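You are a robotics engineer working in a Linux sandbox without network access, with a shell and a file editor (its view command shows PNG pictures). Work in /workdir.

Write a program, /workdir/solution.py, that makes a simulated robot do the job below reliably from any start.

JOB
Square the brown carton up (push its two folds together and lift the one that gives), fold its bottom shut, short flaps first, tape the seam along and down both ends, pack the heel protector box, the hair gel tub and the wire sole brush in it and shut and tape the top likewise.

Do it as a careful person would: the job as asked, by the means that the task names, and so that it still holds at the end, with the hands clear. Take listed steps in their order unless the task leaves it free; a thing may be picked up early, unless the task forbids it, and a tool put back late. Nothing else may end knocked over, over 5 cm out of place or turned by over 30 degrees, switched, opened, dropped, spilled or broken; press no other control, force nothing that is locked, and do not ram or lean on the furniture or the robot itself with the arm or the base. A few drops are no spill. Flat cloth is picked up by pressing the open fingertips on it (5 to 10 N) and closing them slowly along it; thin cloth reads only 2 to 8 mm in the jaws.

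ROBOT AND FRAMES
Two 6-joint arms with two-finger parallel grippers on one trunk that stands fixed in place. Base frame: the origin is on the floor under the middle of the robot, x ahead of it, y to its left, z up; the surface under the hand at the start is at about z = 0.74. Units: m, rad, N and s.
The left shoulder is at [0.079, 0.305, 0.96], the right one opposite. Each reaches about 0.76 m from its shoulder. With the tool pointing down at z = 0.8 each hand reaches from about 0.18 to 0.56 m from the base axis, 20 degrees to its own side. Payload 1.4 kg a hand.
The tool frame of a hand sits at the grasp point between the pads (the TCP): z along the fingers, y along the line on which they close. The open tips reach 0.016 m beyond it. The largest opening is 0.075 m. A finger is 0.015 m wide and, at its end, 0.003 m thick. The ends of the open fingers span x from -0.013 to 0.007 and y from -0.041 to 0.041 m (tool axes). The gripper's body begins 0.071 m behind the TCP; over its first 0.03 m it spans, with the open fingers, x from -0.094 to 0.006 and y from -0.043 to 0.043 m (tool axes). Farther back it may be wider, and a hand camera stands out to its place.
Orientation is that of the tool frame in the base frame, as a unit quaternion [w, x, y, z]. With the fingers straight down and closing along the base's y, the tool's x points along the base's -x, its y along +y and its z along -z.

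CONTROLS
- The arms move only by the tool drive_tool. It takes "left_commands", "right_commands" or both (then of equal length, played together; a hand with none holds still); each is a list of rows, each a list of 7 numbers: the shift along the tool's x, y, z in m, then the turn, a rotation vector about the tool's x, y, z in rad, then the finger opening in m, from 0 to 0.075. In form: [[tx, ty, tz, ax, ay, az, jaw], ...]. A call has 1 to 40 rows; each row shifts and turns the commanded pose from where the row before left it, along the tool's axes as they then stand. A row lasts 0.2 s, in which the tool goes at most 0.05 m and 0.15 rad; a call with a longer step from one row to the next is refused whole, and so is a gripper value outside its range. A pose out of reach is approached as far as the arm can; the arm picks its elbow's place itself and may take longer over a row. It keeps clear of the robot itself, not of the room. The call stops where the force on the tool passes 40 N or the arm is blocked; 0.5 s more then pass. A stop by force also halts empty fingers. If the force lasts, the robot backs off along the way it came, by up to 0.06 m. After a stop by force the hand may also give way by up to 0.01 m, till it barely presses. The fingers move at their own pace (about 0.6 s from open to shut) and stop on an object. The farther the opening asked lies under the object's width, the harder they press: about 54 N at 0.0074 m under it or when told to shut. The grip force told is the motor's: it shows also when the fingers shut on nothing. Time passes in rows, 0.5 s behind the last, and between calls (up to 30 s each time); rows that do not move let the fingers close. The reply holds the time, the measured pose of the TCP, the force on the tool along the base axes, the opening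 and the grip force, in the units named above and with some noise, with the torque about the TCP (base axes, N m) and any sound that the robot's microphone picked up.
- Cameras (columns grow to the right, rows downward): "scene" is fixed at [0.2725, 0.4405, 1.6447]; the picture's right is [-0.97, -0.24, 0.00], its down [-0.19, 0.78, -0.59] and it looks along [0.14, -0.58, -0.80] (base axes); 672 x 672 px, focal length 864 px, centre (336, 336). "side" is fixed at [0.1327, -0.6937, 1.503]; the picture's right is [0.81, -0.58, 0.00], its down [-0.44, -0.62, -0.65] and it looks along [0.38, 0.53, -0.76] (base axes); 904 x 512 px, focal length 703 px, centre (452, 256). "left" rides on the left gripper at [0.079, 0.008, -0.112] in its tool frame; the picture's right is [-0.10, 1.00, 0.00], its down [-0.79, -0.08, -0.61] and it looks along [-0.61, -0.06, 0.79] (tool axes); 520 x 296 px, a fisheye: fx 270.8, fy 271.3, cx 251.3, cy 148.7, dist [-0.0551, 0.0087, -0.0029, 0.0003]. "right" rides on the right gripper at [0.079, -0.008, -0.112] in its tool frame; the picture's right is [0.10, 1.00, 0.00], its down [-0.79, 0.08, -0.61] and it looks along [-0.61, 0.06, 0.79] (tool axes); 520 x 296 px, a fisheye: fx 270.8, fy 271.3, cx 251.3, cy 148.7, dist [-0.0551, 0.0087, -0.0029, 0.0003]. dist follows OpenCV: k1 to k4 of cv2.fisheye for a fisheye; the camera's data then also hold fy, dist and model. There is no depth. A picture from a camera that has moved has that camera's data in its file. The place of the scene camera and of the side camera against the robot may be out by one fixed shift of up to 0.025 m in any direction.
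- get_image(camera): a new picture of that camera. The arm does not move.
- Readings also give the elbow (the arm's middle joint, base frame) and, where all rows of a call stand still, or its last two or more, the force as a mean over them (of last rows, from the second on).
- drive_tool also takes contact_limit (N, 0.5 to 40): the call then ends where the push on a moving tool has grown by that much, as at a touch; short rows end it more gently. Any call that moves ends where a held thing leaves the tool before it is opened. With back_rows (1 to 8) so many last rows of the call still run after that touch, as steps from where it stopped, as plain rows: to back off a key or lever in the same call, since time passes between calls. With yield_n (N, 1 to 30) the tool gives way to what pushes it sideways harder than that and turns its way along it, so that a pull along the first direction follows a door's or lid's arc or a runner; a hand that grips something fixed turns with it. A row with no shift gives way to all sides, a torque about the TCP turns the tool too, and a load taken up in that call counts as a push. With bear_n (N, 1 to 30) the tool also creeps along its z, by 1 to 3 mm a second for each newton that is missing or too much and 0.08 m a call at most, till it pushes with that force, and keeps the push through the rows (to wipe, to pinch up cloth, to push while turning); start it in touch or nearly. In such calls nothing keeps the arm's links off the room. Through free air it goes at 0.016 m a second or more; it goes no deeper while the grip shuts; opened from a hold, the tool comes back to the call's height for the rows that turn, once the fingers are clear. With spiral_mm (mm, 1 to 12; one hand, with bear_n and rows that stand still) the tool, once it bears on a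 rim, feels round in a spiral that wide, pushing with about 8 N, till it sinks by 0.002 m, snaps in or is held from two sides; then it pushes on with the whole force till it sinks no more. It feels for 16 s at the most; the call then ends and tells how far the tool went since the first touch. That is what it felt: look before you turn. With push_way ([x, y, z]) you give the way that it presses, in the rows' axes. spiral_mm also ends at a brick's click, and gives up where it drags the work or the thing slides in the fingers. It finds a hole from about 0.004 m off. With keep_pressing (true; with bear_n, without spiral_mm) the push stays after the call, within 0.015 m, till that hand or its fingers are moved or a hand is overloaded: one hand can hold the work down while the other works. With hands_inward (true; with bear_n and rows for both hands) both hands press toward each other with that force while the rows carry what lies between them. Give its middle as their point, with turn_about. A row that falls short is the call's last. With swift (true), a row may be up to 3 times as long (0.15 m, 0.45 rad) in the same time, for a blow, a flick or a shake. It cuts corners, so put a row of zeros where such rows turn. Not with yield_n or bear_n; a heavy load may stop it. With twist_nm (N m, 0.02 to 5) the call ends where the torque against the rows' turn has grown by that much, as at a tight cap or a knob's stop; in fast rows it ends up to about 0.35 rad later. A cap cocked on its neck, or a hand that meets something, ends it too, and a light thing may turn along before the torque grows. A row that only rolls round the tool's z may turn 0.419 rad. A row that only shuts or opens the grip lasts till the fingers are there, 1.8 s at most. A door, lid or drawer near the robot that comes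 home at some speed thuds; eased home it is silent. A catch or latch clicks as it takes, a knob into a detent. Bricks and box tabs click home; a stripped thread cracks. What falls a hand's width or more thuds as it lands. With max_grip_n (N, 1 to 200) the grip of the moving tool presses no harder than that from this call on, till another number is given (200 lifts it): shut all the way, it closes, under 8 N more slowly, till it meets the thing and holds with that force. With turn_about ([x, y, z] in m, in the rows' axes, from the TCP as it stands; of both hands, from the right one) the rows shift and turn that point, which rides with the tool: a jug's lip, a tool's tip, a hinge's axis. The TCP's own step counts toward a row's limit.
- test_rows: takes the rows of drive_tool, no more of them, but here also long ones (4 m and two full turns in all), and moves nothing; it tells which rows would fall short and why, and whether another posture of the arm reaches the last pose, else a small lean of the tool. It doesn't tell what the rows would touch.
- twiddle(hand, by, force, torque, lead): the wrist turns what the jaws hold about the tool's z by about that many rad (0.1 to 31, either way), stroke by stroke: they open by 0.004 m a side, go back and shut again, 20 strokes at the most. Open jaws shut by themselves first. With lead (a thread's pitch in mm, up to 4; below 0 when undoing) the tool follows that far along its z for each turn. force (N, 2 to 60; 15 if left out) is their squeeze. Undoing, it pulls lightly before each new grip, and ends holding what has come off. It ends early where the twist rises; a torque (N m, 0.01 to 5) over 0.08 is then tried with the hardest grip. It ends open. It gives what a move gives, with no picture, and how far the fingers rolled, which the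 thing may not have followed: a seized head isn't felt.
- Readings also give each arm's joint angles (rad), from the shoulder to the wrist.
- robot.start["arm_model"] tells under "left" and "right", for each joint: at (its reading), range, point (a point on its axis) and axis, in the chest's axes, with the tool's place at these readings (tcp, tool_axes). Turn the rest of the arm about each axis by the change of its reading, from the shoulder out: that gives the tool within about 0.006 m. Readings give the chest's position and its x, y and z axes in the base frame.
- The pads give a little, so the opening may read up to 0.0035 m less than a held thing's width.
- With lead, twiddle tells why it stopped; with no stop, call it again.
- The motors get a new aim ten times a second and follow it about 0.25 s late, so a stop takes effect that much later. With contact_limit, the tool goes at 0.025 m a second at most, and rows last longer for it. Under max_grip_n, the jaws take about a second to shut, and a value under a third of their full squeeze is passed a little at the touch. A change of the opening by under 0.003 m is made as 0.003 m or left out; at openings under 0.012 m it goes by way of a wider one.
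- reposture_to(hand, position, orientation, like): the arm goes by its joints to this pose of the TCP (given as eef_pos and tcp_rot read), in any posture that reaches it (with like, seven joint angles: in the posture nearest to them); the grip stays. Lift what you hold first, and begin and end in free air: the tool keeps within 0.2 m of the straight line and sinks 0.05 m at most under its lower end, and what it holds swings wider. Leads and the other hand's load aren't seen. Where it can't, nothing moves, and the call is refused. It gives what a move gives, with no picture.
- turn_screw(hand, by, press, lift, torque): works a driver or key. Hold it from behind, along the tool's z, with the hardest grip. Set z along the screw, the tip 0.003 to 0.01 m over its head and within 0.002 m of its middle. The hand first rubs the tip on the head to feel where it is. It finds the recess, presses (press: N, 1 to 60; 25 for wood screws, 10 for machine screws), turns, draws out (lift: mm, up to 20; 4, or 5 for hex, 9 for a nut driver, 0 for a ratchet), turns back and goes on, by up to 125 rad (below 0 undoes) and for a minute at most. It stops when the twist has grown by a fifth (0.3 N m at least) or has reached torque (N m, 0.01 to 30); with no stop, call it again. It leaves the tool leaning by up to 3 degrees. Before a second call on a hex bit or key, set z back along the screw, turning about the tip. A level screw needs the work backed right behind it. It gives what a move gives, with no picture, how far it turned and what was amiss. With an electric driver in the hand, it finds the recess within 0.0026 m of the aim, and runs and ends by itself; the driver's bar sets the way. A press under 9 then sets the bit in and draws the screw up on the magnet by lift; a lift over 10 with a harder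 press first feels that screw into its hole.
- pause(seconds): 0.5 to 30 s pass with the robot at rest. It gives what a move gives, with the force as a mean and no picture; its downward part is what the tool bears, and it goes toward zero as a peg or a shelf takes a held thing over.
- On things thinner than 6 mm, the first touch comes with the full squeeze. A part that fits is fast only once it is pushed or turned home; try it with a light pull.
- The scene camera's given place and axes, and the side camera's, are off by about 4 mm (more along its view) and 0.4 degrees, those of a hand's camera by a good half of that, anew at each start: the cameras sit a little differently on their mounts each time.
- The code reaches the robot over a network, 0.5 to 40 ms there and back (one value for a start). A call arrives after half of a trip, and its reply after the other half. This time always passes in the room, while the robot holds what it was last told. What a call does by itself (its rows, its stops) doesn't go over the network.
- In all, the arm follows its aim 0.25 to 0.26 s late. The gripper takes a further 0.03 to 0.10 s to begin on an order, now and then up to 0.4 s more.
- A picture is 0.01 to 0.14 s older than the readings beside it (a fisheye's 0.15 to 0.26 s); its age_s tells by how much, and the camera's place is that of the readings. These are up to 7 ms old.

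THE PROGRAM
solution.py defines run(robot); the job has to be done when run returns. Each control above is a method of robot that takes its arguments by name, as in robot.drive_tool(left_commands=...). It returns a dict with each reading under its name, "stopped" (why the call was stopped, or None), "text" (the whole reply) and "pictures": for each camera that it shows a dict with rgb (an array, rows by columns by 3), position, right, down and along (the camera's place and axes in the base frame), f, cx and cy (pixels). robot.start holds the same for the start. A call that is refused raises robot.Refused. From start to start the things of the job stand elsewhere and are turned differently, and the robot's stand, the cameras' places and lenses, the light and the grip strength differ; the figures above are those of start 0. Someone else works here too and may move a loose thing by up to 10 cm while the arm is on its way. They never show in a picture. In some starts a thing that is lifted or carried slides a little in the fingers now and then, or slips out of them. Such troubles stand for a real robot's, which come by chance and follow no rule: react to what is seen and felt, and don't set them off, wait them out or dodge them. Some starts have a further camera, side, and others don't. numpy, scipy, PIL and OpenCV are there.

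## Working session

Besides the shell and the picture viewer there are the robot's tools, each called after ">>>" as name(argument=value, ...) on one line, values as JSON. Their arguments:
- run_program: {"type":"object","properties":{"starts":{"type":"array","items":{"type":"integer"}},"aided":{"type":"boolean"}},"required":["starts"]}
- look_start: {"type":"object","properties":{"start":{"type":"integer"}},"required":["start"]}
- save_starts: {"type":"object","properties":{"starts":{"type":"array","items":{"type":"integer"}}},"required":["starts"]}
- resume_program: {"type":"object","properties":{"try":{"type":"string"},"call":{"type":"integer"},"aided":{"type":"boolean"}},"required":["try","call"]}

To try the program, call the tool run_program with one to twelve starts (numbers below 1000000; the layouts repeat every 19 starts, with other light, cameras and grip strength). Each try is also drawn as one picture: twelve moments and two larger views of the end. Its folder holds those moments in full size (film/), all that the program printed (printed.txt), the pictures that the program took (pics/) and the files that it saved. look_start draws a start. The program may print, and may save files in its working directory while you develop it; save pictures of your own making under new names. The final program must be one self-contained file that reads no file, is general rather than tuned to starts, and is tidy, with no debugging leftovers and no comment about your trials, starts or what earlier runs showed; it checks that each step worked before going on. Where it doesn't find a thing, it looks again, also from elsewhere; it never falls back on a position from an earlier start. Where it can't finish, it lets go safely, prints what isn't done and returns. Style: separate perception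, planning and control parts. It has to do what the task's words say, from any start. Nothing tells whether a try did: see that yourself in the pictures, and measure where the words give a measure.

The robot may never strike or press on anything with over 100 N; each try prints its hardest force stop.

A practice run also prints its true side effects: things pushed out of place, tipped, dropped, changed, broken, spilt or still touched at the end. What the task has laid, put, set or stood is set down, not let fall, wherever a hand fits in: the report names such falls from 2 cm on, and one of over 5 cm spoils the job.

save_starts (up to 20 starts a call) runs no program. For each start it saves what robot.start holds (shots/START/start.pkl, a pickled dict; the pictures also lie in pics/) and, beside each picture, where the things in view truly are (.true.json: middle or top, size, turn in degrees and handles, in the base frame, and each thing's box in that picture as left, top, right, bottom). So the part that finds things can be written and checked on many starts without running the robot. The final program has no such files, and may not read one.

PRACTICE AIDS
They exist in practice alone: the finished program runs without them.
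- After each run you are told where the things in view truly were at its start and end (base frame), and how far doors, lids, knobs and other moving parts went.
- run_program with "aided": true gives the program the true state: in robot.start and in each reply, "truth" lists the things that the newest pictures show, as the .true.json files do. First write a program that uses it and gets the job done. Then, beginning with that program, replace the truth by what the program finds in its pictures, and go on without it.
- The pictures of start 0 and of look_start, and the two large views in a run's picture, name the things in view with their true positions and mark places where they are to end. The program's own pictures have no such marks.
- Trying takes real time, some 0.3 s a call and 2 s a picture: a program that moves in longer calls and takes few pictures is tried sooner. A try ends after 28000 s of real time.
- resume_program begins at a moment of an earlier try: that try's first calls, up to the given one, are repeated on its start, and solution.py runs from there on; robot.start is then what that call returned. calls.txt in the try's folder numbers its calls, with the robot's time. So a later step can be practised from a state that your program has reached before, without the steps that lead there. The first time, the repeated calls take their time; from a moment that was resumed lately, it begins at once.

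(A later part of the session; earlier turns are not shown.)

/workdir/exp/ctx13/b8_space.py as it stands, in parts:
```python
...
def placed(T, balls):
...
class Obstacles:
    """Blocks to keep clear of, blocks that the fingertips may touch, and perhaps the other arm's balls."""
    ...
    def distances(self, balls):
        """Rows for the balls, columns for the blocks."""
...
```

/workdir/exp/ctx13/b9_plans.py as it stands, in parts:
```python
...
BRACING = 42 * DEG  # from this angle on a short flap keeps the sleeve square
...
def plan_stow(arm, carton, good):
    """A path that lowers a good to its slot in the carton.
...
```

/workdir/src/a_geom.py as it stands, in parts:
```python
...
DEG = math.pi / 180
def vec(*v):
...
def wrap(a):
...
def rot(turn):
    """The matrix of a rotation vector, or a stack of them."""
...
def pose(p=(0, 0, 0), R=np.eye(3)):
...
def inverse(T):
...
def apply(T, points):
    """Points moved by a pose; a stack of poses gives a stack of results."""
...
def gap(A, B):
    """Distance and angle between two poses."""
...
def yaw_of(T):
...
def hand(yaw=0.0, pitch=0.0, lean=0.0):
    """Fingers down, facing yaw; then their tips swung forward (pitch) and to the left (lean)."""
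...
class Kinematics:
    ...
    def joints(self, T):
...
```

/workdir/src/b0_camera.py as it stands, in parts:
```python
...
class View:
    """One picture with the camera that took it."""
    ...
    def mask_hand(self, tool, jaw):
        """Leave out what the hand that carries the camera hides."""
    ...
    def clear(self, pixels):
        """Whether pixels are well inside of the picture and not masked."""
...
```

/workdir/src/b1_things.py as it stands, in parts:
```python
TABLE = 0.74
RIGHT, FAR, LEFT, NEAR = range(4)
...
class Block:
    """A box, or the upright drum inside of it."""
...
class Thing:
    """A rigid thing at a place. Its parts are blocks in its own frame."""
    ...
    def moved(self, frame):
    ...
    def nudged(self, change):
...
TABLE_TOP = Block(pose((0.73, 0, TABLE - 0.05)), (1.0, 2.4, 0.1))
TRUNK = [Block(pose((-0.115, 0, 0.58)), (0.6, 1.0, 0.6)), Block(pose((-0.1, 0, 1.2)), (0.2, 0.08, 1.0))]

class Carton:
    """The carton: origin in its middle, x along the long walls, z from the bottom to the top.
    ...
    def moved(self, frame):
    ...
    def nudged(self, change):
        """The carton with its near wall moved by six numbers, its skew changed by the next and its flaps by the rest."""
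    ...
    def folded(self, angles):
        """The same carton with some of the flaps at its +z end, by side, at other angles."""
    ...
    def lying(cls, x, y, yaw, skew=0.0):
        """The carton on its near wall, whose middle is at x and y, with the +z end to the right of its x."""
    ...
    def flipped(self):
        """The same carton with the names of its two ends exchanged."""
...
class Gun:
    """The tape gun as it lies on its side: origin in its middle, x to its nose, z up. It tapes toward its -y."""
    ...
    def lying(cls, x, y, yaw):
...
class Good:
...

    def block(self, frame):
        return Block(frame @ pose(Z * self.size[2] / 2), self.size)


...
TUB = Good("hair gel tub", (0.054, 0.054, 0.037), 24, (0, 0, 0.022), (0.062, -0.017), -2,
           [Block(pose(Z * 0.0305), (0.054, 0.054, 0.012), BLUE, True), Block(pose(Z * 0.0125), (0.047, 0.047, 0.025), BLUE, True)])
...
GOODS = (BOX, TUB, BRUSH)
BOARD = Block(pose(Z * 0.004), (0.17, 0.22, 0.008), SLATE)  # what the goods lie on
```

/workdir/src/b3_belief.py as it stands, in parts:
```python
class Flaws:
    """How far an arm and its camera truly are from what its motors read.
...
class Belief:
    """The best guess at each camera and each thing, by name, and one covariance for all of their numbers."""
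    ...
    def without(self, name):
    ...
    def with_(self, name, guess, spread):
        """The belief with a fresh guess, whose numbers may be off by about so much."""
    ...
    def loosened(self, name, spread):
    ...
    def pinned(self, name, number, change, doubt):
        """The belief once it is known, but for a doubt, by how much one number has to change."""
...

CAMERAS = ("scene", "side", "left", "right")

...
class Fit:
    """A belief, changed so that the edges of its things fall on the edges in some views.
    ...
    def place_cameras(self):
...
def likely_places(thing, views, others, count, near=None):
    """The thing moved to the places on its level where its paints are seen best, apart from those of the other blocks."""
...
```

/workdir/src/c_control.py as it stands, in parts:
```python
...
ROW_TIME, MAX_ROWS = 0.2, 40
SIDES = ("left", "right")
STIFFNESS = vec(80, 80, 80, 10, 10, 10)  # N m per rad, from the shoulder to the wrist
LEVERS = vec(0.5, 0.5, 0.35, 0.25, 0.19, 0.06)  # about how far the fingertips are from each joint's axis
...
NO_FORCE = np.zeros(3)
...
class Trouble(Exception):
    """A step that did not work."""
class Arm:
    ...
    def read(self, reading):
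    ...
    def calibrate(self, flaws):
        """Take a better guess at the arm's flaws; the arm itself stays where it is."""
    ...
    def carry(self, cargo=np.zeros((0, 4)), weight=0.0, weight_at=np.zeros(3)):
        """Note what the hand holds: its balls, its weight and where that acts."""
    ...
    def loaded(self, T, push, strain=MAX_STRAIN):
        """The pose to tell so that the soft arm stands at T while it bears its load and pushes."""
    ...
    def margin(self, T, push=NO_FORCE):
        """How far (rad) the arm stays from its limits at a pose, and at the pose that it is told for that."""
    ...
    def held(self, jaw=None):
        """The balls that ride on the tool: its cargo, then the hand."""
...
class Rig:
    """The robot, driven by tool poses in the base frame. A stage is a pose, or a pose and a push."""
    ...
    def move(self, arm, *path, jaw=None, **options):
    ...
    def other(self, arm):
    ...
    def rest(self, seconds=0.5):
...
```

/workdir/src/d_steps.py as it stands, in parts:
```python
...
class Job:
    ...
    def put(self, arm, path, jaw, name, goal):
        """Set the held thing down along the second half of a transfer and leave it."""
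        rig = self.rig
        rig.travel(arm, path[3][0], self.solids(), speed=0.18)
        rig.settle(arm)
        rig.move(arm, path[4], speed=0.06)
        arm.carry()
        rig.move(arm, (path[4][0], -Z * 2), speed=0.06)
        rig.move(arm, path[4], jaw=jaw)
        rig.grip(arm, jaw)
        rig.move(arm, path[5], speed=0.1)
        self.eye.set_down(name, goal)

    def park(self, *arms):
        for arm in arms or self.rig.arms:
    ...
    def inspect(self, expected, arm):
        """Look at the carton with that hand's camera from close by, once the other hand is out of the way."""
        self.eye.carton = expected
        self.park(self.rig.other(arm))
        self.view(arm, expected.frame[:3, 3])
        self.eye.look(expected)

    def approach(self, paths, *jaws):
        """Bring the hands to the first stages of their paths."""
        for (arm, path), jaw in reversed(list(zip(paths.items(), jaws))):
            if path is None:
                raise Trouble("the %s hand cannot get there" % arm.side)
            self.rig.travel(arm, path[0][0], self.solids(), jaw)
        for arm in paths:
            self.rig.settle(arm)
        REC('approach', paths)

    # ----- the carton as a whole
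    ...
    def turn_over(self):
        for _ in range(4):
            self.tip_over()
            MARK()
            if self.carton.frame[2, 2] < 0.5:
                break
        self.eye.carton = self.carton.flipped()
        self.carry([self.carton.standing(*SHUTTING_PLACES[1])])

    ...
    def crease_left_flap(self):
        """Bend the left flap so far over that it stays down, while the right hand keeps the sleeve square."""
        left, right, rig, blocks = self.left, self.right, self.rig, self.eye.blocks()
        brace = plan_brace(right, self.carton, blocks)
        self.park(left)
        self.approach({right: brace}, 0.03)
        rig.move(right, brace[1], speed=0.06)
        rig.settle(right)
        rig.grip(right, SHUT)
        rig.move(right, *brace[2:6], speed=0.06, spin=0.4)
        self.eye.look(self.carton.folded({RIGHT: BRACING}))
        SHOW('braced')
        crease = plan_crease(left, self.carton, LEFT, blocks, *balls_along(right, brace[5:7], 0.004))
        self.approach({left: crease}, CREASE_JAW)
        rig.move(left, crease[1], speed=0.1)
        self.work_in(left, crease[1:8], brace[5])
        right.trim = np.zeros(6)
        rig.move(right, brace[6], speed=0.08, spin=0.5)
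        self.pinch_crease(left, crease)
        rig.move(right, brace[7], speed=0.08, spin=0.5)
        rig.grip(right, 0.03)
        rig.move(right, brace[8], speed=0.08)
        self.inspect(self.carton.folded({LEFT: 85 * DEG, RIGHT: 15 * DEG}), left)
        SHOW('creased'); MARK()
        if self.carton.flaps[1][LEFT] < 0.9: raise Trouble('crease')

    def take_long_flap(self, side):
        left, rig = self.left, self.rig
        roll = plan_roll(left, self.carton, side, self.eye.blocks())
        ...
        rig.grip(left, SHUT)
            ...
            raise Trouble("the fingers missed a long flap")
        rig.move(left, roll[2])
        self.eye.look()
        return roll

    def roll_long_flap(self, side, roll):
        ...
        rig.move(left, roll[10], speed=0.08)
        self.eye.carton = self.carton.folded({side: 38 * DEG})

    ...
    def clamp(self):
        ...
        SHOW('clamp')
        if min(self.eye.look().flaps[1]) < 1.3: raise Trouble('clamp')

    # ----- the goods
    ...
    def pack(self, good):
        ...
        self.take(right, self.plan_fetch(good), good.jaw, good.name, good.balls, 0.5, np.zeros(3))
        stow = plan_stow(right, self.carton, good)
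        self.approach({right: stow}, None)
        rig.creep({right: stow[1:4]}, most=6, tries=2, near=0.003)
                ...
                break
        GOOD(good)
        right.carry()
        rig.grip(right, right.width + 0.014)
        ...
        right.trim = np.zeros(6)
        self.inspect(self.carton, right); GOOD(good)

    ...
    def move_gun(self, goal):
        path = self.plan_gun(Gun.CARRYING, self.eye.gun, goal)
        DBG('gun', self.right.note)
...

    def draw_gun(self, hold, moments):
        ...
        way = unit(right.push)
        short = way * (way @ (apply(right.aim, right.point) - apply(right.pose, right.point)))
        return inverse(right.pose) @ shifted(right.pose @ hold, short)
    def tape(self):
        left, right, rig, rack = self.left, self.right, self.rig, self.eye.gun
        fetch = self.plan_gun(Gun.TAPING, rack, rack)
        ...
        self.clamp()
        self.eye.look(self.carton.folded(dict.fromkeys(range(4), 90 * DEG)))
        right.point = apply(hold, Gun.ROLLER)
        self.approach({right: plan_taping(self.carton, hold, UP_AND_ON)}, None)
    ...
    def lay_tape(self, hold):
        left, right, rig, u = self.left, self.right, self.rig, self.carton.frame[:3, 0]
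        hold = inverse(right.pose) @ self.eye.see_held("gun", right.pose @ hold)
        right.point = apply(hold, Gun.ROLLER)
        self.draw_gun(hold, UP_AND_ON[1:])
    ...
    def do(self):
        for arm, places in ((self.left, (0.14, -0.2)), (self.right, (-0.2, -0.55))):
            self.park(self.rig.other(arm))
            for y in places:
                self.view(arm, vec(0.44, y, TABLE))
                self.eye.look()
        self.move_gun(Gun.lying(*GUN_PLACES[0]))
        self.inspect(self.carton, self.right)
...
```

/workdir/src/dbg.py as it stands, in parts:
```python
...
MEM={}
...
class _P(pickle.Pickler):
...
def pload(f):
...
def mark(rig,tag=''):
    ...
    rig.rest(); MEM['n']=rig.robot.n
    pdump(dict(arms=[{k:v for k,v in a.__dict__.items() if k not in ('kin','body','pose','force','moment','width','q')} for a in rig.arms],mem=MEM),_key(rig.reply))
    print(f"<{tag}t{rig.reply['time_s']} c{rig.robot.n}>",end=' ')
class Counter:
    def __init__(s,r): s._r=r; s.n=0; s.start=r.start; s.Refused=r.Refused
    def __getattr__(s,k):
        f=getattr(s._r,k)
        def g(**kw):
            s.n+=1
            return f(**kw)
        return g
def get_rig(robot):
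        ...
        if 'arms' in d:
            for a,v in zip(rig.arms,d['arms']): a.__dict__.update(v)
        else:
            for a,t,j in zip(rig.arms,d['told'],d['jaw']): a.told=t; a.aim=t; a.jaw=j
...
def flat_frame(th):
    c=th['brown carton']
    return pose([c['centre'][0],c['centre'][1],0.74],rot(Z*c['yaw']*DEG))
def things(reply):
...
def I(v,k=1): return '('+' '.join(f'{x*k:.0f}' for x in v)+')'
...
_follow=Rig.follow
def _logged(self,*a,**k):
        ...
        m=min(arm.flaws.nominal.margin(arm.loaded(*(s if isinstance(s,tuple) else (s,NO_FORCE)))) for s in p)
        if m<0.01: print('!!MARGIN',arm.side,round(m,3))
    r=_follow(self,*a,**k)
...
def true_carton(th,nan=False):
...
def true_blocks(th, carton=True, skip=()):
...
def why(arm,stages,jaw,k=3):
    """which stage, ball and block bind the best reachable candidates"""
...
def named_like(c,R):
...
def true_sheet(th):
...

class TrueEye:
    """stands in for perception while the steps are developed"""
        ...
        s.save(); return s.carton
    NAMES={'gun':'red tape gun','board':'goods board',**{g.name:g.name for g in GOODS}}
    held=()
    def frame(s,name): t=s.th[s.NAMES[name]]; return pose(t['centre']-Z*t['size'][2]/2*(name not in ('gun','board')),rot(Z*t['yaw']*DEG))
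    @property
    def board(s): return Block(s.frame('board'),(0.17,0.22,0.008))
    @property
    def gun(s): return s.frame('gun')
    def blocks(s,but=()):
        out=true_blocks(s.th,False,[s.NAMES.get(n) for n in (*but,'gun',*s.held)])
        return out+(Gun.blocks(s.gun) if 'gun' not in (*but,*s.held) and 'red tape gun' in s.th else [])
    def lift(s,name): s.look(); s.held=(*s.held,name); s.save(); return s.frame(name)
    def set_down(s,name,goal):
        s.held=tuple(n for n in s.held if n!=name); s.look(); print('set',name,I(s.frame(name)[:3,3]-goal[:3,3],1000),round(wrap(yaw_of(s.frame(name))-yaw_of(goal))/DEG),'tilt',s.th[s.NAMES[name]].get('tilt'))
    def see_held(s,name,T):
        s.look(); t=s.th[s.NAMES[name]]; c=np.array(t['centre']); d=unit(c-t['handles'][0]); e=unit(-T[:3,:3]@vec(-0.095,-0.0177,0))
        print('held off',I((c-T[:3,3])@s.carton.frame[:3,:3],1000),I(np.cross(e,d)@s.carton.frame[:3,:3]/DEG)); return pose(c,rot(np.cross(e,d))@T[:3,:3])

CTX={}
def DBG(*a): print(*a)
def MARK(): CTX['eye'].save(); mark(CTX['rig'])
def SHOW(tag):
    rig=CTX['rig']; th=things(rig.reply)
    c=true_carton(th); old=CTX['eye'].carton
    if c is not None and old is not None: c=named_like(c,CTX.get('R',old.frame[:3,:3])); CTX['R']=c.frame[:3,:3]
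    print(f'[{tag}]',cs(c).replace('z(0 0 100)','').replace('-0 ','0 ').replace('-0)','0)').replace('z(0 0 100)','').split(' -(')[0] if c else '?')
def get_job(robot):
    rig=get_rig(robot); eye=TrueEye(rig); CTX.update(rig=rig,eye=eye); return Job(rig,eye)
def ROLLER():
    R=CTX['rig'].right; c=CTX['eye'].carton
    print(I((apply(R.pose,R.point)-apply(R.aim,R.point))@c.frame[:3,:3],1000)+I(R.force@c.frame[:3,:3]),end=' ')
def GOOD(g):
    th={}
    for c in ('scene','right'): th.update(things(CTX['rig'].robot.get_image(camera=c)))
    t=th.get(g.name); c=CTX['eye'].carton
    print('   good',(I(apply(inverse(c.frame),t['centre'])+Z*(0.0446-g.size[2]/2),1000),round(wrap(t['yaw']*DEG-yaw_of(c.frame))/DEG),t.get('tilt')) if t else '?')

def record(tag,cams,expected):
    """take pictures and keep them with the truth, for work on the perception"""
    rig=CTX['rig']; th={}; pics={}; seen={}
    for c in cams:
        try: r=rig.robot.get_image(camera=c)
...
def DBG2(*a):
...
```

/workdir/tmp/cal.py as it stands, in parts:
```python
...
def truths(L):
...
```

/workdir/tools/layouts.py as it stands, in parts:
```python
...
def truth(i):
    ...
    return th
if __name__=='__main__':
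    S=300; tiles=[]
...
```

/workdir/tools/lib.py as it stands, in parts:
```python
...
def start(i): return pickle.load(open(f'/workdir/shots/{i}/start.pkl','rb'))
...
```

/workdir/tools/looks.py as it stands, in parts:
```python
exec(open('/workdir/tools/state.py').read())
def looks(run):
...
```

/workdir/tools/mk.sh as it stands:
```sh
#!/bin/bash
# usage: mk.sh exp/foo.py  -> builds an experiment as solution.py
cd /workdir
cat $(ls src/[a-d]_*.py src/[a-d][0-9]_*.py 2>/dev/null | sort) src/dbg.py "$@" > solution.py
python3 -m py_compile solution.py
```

```bash
cd /workdir && cat > src/b4_eye.py <<'E'


def spread_of(thing, shift, turn):
    """By how much the numbers of a thing at rest may be off, if its place is known so well."""
    if not isinstance(thing, Carton):
        return vec(shift, shift, 0.003, 0.01, 0.01, turn)
    if thing.flat:
        return vec(shift, shift, 0.0005, 0.003, 0.003, turn, *[0.01] * 9)
    taped = [thing.flaps[end].min() > 80 * DEG for end in (-1, 1)]
    flaps = [0.03 if taped[0] or thing.upright else 0.1] * 4 + [0.08 if taped[1] else 0.3] * 4
    return vec(shift, shift, 0.0015, 0.015, 0.015, turn, 0.02 if any(taped) else 0.12, *flaps)


class Eye:
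    """Looks, and keeps a belief about the things on the table and about the robot's own flaws."""

    KINDS = {"carton": Carton.lying(0.4, 0, 0, 88 * DEG), "gun": Thing(Gun.PARTS, Gun.lying(0.4, 0, 0)),
             **{good.name: Thing(good.parts, pose((0.4, 0, TABLE + 0.004))) for good in GOODS},
             "board": Thing([BOARD], pose((0.4, 0, TABLE)))}
    ENOUGH, FAIR = 25, 0.36  # a thing is seen with so many points of its edges in view, and so much support for them

    def __init__(self, rig):
        self.rig, self.belief, self.fit = rig, Belief(), None
        for arm in rig.arms:
            self.belief = self.belief.with_(arm.side, arm.flaws, Flaws.SPREAD)
        self.fixed = [name for name in rig.robot.start["pictures"] if name not in SIDES]
        for name in self.fixed:
            camera = Thing([], View(rig.robot.start["pictures"][name], name).told)
            self.belief = self.belief.with_(name, camera, [0.012] * 3 + [0.007] * 3)

    @property
    def carton(self):
        return self.belief.guesses.get("carton")

    @property
    def board(self):
        """The board as a block; far below the table while it is not found."""
        return self.belief.guesses.get("board", Thing([BOARD], pose())).blocks()[0]

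    def knows(self, name):
        return name in self.belief.guesses

    def frame(self, name):
        return self.belief.guesses[name].frame

    def blocks(self, but=()):
        """All that stands on the table besides the carton, as plain blocks."""
        known = {"gun": Gun.blocks, "board": lambda _: [self.board], **{good.name: good.blocks for good in GOODS}}
        return [BACKGROUND] + [block for name, blocks in known.items() if self.knows(name) and name not in but
                               for block in blocks(self.frame(name))]

    def expect(self, carton):
        self.belief = self.belief.with_("carton", carton, spread_of(carton, 0.015, 0.12))

    def lift(self, name):
        """Forget a thing that a hand takes; returns where it lay."""
        frame, self.belief = self.frame(name), self.belief.without(name)
        return frame

    def set_down(self, name, frame):
        thing = self.KINDS[name].moved(frame)
        self.belief = self.belief.with_(name, thing, spread_of(thing, 0.008, 0.1))

    def see_held(self, name, arm, hold):
        """The frame of a held thing in the hand's, as the pictures show it; None if they do not."""
        self.belief = self.belief.with_(name, self.KINDS[name].moved(arm.pose @ hold), [0.005] * 3 + [0.06] * 3)
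        self.look(held=name)
        frame = self.lift(name)
        return inverse(arm.pose) @ frame if self.seen(name) else None

    def seen(self, name, fit=None):
        support, count = (fit or self.fit).support(name)
        return count >= self.ENOUGH and support >= self.FAIR

    def lost(self, name, fit=None):
        support, count = (fit or self.fit).support(name)
        return count >= self.ENOUGH and support < self.FAIR

    def look(self, hands=SIDES, sought=(), held=None):
        """Take pictures, follow up all that they show and search them for the things sought."""
        self.rig.rest()
        self.digest([self._view(name, held is None) for name in (*self.fixed, *hands)], sought, held)
        for arm in self.rig.arms:
            arm.calibrate(self.belief.guesses[arm.side])

    def _view(self, name, cargo_hides):
        own = next((arm for arm in self.rig.arms if arm.side == name), None)
        view = View(self.rig.robot.get_image(camera=name)["pictures"][name], name, own and own.stance)
        for arm in self.rig.arms:
            balls = arm.body.balls(arm.q, arm.body.hand(arm.width))[:9 if arm is own else None] + (0, 0, 0, 0.008)
            view.balls = np.vstack([view.balls, balls, placed(arm.pose, arm.cargo if cargo_hides else [])])
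        if own:
            view.mask_hand(own.reading, own.width)
        return view

    def digest(self, views, sought=(), held=None):
        prior = self.belief
        for name in prior.things():
            prior = prior.loosened(name, np.pad((0.002, 0.002, 0, 0, 0, 0.015), (0, len(prior.spans[name]) - 6)))
        fit = self._first_fit(prior, views)
        for name, thing in prior.things().items():
            if self.lost(name, fit) and name != held:
                fit = self._seek(fit, name, [thing], (thing.frame[:2, 3], 0.14))
        for name in sought:
            goods = [fit.belief.guesses[good.name].frame[:2, 3] for good in GOODS if good.name in fit.belief.guesses]
            if name not in prior.guesses and (name != "board" or goods):
                fit = self._seek(fit, name, [self.KINDS[name]], (np.mean(goods, 0), 0.12) if name == "board" else None)
        if self.carton and not self.carton.flat:
            fit = self._try_flaps(fit)
        self.belief, self.fit = fit.belief, fit
        for name in self.belief.things():
            if name not in ("carton", held):
                self._put_on_support(name)

    @staticmethod
    def _first_fit(prior, views):
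        """The fit of what is known; where a wrist's offsets are still in doubt, the best of several."""
        doubtful = [number for view in views if view.stance for number in prior.spans[view.name][3:6]
                    if prior.covariance[number, number] > (1.5 * DEG) ** 2]
        if not doubtful:
            return Fit(prior, views)
        steps = np.eye(len(prior.covariance) + 6 * len(views))[doubtful] * 4 * DEG
        return max((Fit(prior, views, (40, 20, 10, 5), step) for step in (0 * steps[0], *steps, *-steps)), key=lambda fit: fit.score)

    def _seek(self, fit, name, shapes, near=None):
        """The fit with a thing put where it is seen best, in one of the ways in which it may lie."""
        others = [block for key, thing in fit.belief.things().items() if key not in (name, "board") for block in thing.blocks()]
        fit.place_cameras()
        places = [place for shape in shapes for place in likely_places(shape, fit.views, others, 4, near)]
        known, change, tries = fit.prior.without(name), np.delete(fit.change, fit.prior.spans.get(name, [])), []
        for place in places:
            spread = spread_of(place, 0.015, 0.12)
            tries.append(Fit(known.with_(name, place, spread), fit.views, (16, 8, 5), np.insert(change, len(known.covariance), 0 * spread)))
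        DBG2('seek', name, [(round(p.rating, 2), round(t.score), np.round(t.support(name), 2).tolist()) for p, t in zip(places, tries)], round(fit.score))
        return max([fit] + [attempt for attempt in tries if self.seen(name, attempt)], key=lambda attempt: attempt.score)

    def _try_flaps(self, fit):
        """The fit with other angles for those flaps at the carton's open end whose edges are not found."""
        for side in range(4):
            support, count = fit.support("carton", [3 * side + 2])
            if support < 0.5 and count >= 8:
                tries, number = [], fit.prior.spans["carton"][11 + side]
                for angle in np.arange(-25, 120, 13) * DEG:
                    change = fit.change.copy()
                    change[number] = angle - fit.prior.guesses["carton"].flaps[1][side]
                    tries.append(Fit(fit.prior, fit.views, (6,), change))
                best = Fit(fit.prior, fit.views, (8, 5), max(tries, key=lambda attempt: attempt.score).change)
                fit = best if best.score > fit.score + 3 else fit
        return fit

    def _put_on_support(self, name):
        """Use that a thing lies level, on the table or on the board."""
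        frame, board = self.frame(name), self.board
        inside = (board.half - np.abs(apply(inverse(board.frame), frame[:3, 3])))[:2].min() if self.knows("board") else 0
        level = {"gun": Gun.LEVEL, "board": TABLE}.get(name, TABLE + 2 * board.half[2] * (inside > 0) if abs(inside) > 0.01 else None)
        if level is not None:
            for number, change in zip((2, 3, 4), (level - frame[2, 3], frame[1, 2], -frame[0, 2])):
                self.belief = self.belief.pinned(name, number, change, 0.001 if number == 2 else 0.005)
E
python3 - <<'E'
def sub(f,a,b,n=1):
    s=open(f).read(); assert a in s,(f,a); open(f,'w').write(s.replace(a,b,n))
t='src/b1_things.py'
sub(t,'''    def block(self, frame):
        return Block(frame @ pose(Z * self.size[2] / 2), self.size)''','''    def blocks(self, frame):
        return [Block(frame @ pose(Z * self.size[2] / 2), self.size)]''')
sub(t,"TRUNK = [","BACKGROUND = Block(pose((0.95, 0, TABLE)), (0.4, 2.4, 0.54))  # the back of the table is left to the other things on it\nTRUNK = [")
sub('src/c_control.py','SIDES = ("left", "right")\n','')
sub('src/b3_belief.py','CAMERAS = ("scene", "side", "left", "right")','SIDES = ("left", "right")\nCAMERAS = ("scene", "side", *SIDES)')
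d='src/d_steps.py'
sub(d,'''        self.eye.set_down(name, goal)
''','''        self.eye.set_down(name, goal)
        self.eye.look()
''')
sub(d,'''        self.eye.carton = expected
        self.park(self.rig.other(arm))
        self.view(arm, expected.frame[:3, 3])
        self.eye.look(expected)
''','''        self.eye.expect(expected)
        self.park(self.rig.other(arm))
        self.view(arm, expected.frame[:3, 3])
        self.eye.look()

    def glance(self, expected):
        """Look at the carton with the hands where they are."""
        self.eye.expect(expected)
        self.eye.look()

    def survey(self):
        """Find all things. Each hand looks at the carton first, which shows how its wrist truly stands."""
        rig, eye = self.rig, self.eye
        self.park()
        eye.look((), ["carton"])
        for arm, name, beside in ((self.left, TUB.name, (0.44, 0.14)), (self.right, "gun", (0.44, -0.55))):
            self.park(rig.other(arm))
            for target, guess in (("carton", (0.42, -0.2)), (name, beside)):
                self.view(arm, eye.frame(target)[:3, 3] if eye.knows(target) else vec(*guess, TABLE))
                eye.look([arm.side], eye.KINDS)
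        for arm, place in ((self.right, (0.6, -0.6)), (self.right, (0.33, -0.65)), (self.right, (0.5, -0.1)),
                           (self.left, (0.58, 0.2)), (self.left, (0.33, 0.2)), (self.left, (0.45, 0.42))):
            missing = [name for name in eye.KINDS if name != "board" and not eye.knows(name)]
            if not missing:
                return
            self.park(rig.other(arm))
            self.view(arm, vec(*place, TABLE))
            eye.look(sought=eye.KINDS)
        raise Trouble("not found: " + ", ".join(missing))
''')
sub(d,"self.eye.carton = self.carton.flipped()","self.eye.expect(self.carton.flipped())")
sub(d,"self.eye.look(self.carton.folded({RIGHT: BRACING}))","self.glance(self.carton.folded({RIGHT: BRACING}))")
sub(d,'''        rig.move(left, roll[2])
        self.eye.look()
''','''        rig.move(left, roll[2])
        self.glance(self.carton)
''')
sub(d,"self.eye.carton = self.carton.folded({side: 38 * DEG})","self.eye.expect(self.carton.folded({side: 38 * DEG}))")
sub(d,'''        if min(self.eye.look().flaps[1]) < 1.3: raise Trouble('clamp')
''','''        self.glance(self.carton.folded(dict.fromkeys(range(4), 90 * DEG)))
        if min(self.carton.flaps[1]) < 1.3: raise Trouble('clamp')
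''')
sub(d,'''        self.eye.look(self.carton.folded(dict.fromkeys(range(4), 90 * DEG)))
        right.point''','''        right.point''')
sub(d,"self.eye.gun, goal)","self.eye.frame(\"gun\"), goal)")
sub(d,"self.rig, self.eye.gun","self.rig, self.eye.frame(\"gun\")")
sub(d,'''        hold = inverse(right.pose) @ self.eye.see_held("gun", right.pose @ hold)
''','''        hold = self.eye.see_held("gun", right, hold)
        if hold is None:
            raise Trouble("the gun is not seen in the hand")
''')
sub(d,'''        for arm, places in ((self.left, (0.14, -0.2)), (self.right, (-0.2, -0.55))):
            self.park(self.rig.other(arm))
            for y in places:
                self.view(arm, vec(0.44, y, TABLE))
                self.eye.look()
''','''        self.survey()
''')
sub(d,'''        REC('approach', paths)
''','')
sub(d,'''        stow = plan_stow(right, self.carton, good)
''','''        stow = plan_stow(right, self.carton, good)
''')
sub(d,"        GOOD(good)\n        right.carry()","        right.carry()")
sub(d,"self.inspect(self.carton, right); GOOD(good)","self.inspect(self.carton, right); GOOD(good)")
s=open('src/dbg.py').read()
i=s.index('class TrueEye'); j=s.index('CTX={}')
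s=s[:i]+'''NAMES={'gun':'red tape gun','board':'goods board',**{g.name:g.name for g in GOODS}}
def true_frame(th,name):
    t=th.get(NAMES[name])
    return t and pose(t['centre']-Z*t['size'][2]/2*(name!='gun'),rot(Z*t['yaw']*DEG))
def carton_error(c,th):
    t=true_carton(th,True)
    if t is None: return None,None
    t=named_like(t,c.frame[:3,:3])
    return t,np.concatenate([(c.frame[:3,3]-t.frame[:3,3])*1000,[gap(c.frame,t.frame)[1]/DEG,(c.skew-t.skew)/DEG],np.nan_to_num(c.flaps[1]-t.flaps[1])/DEG])
def errors(eye,th,every=False):
    s=''
    for n,t in eye.belief.things().items():
        sup=eye.fit.support(n); tag=f"[{sup[0]:.2f} {sup[1]}]"
        if n=='carton':
            T,e=carton_error(t,th)
            if T is not None and (every or np.abs(e[:3]).max()>3.5 or e[3]>2 or abs(e[4])>3 or np.abs(e[5:]).max()>7): s+=f" C{I(e[:3])}{e[3]:.0f} sk{e[4]:.0f} {I(e[5:])}"+tag
        elif true_frame(th,n) is not None:
            T=true_frame(th,n); d=t.frame[:3,3]-T[:3,3]; a=wrap(2*(yaw_of(t.frame)-yaw_of(T)))/2/DEG if 'tub' not in n else 0
            if every or (np.abs(d).max()>(0.009 if n=='gun' else 0.005) or abs(a)>4) and sup[1]: s+=f" {n.split()[-1]}{I(d,1000)}{a:.0f}"+tag
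    return s.replace('-0','0')
class DevEye(Eye):
    """the real eye, with records and a comparison with the truth"""
    def __init__(s,rig):
        if 'eye' in MEM: s.rig=rig; s.fit=None; s.__dict__.update(MEM['eye'])
        else: Eye.__init__(s,rig)
    def save(s): MEM['eye']={k:v for k,v in s.__dict__.items() if k not in ('rig','fit')}
    def digest(s,views,sought=(),held=None):
        th={}
        for v in views: th.update(s.rig.robot.truths.get(v.name,{}))
        import inspect
        rec=dict(t=s.rig.reply['time_s'],step=[x.function for x in inspect.stack(0)[2:6]],prior=s.belief,sought=list(sought),held=held,truth=th,views=[],tools={a.side:a.pose for a in s.rig.arms})
        for v in views:
            w=copy.copy(v); w.rgb=cv2.imencode('.png',v.rgb.astype(np.uint8))[1]; w.free=cv2.imencode('.png',v.free)[1]; rec['views'].append(w)
        with open('sights.pkl','ab') as f: _P(f).dump(rec)
        Eye.digest(s,views,sought,held); s.th=th
        e=errors(s,th)
        if e: print(f"  EYE@{rec['t']:.0f}"+e)
        if CTX.get('cheat') and s.carton:
            T,e=carton_error(s.carton,th)
            if T is not None and (np.abs(e[:3]).max()>6 or e[3]>4 or abs(e[4])>5 or np.abs(e[5:]).max()>12):
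                for k in (-1,1): T.flaps[k]=np.where(np.isnan(T.flaps[k]),s.carton.flaps[k],T.flaps[k])
                s.expect(T); print('  CHEAT')
        if th: s.rig.reply=dict(s.rig.reply,truth=list(th.values()))

'''+s[j:]
s=s.replace("eye=TrueEye(rig)","eye=DevEye(rig)")
s=s.replace("s.Refused=r.Refused\n","s.Refused=r.Refused; s.truths={}\n").replace("            return f(**kw)\n","            r=f(**kw)\n            if k=='get_image': s.truths[kw['camera']]=things(r)\n            return r\n")
s=s.replace("if k not in ('kin','body','pose','force','moment','width','q')}","if k not in ('kin','body','pose','force','moment','width','q','reading','stance')}")
s=s.replace("            for a,v in zip(rig.arms,d['arms']): a.__dict__.update(v)\n","            for a,v in zip(rig.arms,d['arms']): a.__dict__.update(v); a.kin=a.body.kin=a.flaws.kin; a.read(r)\n")
i=s.index('def GOOD(g)'); j=s.index('V2=[0]')
s=s[:i]+'''def GOOD(g):
    t=CTX['eye'].th.get(g.name); c=CTX['eye'].carton
    print('   good',(I(apply(inverse(c.frame),t['centre'])+Z*(0.0446-g.size[2]/2),1000),round(wrap(t['yaw']*DEG-yaw_of(c.frame))/DEG),t.get('tilt')) if t else '?')
'''+s[j:]
open('src/dbg.py','w').write(s)
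E
cat > tools/state.py <<'E'
exec(open('/workdir/tools/layouts.py').read().split("if __name__")[0])
import time
class Rb: start=start(0)
def state(t):
    """job as at the mark whose time is t (newest such)"""
    f=max((f for f in glob.glob('/workdir/states/*.pkl') if abs(float(os.path.basename(f).split('_')[0])-t)<0.051),key=os.path.getmtime)
    d=pload(f); rig=Rig(Rb); MEM.clear(); MEM.update(d['mem'])
    for a,v in zip(rig.arms,d['arms']): a.__dict__.update(v); a.kin=a.body.kin=a.flaws.kin; a.pose=a.aim.copy(); a.width=a.jaw
    eye=DevEye(rig); CTX.update(rig=rig,eye=eye); return Job(rig,eye)
_choose=choose
VERB=[0]
def choose(arm,stages,jaw,cost=0.0,least=0.0):
    p=_choose(arm,stages,jaw,cost,least)
    if p is None and VERB[0]: print(arm.side); why(arm,stages,jaw,1)
    return p
E
cat > tools/dry.py <<'E'
"""dry run of the steps with ideal outcomes and random flaws: python3 tools/dry.py 0 4 ... (start = layout + 19*seed)"""
exec(open('/workdir/tools/state.py').read())
import sys,traceback
GUNS={1:(0.40,-0.48,-8),2:(0.55,-0.449,14),4:(0.459,-0.564,-11),7:(0.41,-0.55,0),8:(0.5,-0.5,-20),9:(0.48,-0.53,8),10:(0.55,-0.65,3),11:(0.55,-0.6,-10),12:(0.57,-0.595,7),13:(0.55,-0.54,0),14:(0.4,-0.45,-12),15:(0.53,-0.5,10)}
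class Mock:
    Refused=KeyError; n=0; t=0.0
    def __init__(s,i): s.start=start(i)
    def reply(s): s.n+=1; return dict(s.start,stopped=None,text='heard: snap',time_s=s.t)
    def drive_tool(s,**k):
        for h in ('left_commands','right_commands'):
            if h in k:
                r=np.array(k[h]); assert 1<=len(r)<=40 and np.linalg.norm(r[:,:3],axis=1).max()<=0.05 and np.linalg.norm(r[:,3:6],axis=1).max()<=0.15,(h,np.linalg.norm(r[:,:3],axis=1).max(),np.linalg.norm(r[:,3:6],axis=1).max())
        s.t+=0.5+0.2*len(r); return s.reply()
    def pause(s,**k): return s.reply()
    def reposture_to(s,**k): return s.reply()
NEAREST={}
def ideal(self,*a,**k):
    for arm,p in a[0].items():
        m=min(arm.flaws.nominal.margin(arm.loaded(*(x if isinstance(x,tuple) else (x,NO_FORCE)))) for x in p)
        if m<0.01: print('!!MARGIN',arm.side,round(m,3),traceback.extract_stack()[-3].name,end=' ')
        if CTX['eye'].clutter:
            d=Obstacles(CTX['eye'].clutter).distances(arm.body.balls(arm.kin.joints(np.array([x[0] if isinstance(x,tuple) else x for x in p])),arm.held())).min()
            if d<NEAREST.get('d',9): NEAREST.update(d=round(d,3),at=[f.name for f in traceback.extract_stack()[-5:-2]])
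    r=_follow(self,*a,**k)
    for x in self.arms: x.pose=x.aim.copy(); x.q=x.kin.joints(x.aim); x.width=max(x.jaw,0.0036 if not len(x.cargo) else 0.03)
    return r
Rig.follow=ideal
Rig.note=lambda self,r: setattr(self,'reply',r) or r
class Ideal(Eye):
    def __init__(s,rig,i):
        Eye.__init__(s,rig); s.th=th=truth(i%19)
        if 'red tape gun' not in th: x,y,a=GUNS[i%19]; th['red tape gun']=dict(centre=vec(x,y,0.769),yaw=a,size=[.3,.13,.058])
        s.expect(true_sheet(th) if 'brown carton' in th else Carton.lying(0.37,-0.06,-108*DEG,88*DEG))
        for n in NAMES:
            if NAMES[n] in th: Eye.set_down(s,n,true_frame(th,n))
        s.clutter=true_blocks(th,False,NAMES.values())
        rng=np.random.default_rng(i)
        for a in rig.arms:
            if i>=19: a.calibrate(a.flaws.nudged(Flaws.SPREAD*rng.normal(0,0.9,19)))
    def look(s,*a,**k): pass
    def seen(s,*a): return True
    def lost(s,*a): return False
    def set_down(s,name,goal): Eye.set_down(s,name,goal); print('[put',name[:4],end='] ')
    def see_held(s,name,arm,hold): return hold
def SHOW(*a): pass
REC=MARK=GOOD=ROLLER=DBG=SHOW
if __name__=='__main__':
  for i in map(int,sys.argv[1:]):
    r=Mock(i%19); rig=Rig(r); eye=Ideal(rig,i); CTX.update(rig=rig,eye=eye); j=Job(rig,eye); t0=time.time(); NEAREST.clear()
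    print(i,*[I((a.flaws.numbers[3:6])/DEG) for a in rig.arms],end=' ')
    try: j.do(); print('done',r.n,'calls',round(r.t),'s; cpu',round(time.time()-t0),NEAREST if NEAREST.get('d',1)<0.02 else '')
    except Trouble as e: print('TROUBLE',e,[f.name for f in traceback.extract_tb(e.__traceback__)][2:])
    except KeyError as e: print('missing',e)
E
cat > exp/all.py <<'E'
def run(robot):
    j=get_job(robot); CTX['cheat']=True
    try: j.do()
    except Trouble as e: print('TROUBLE',e)
E
python3 tools/dry.py 0 2 19
```

```text
0 (0 0 0) (0 0 0) [put gun] [put gun] [put gun] done 337 calls 575 s; cpu 13 {'d': np.float64(-0.003), 'at': ['tape', 'put', 'travel']}
2 (0 0 0) (0 0 0) [put gun] [put gun] [put heel] [put hair] [put wire] [put gun] done 373 calls 640 s; cpu 15 
19 (-2 2 -4) (0 -2 -1) [put gun] [put gun] [put gun] done 337 calls 581 s; cpu 13 {'d': np.float64(-0.012), 'at': ['tape', 'put', 'travel']}
```

```bash
cd /workdir && tools/mk.sh exp/all.py
```

```text
(no output)
```

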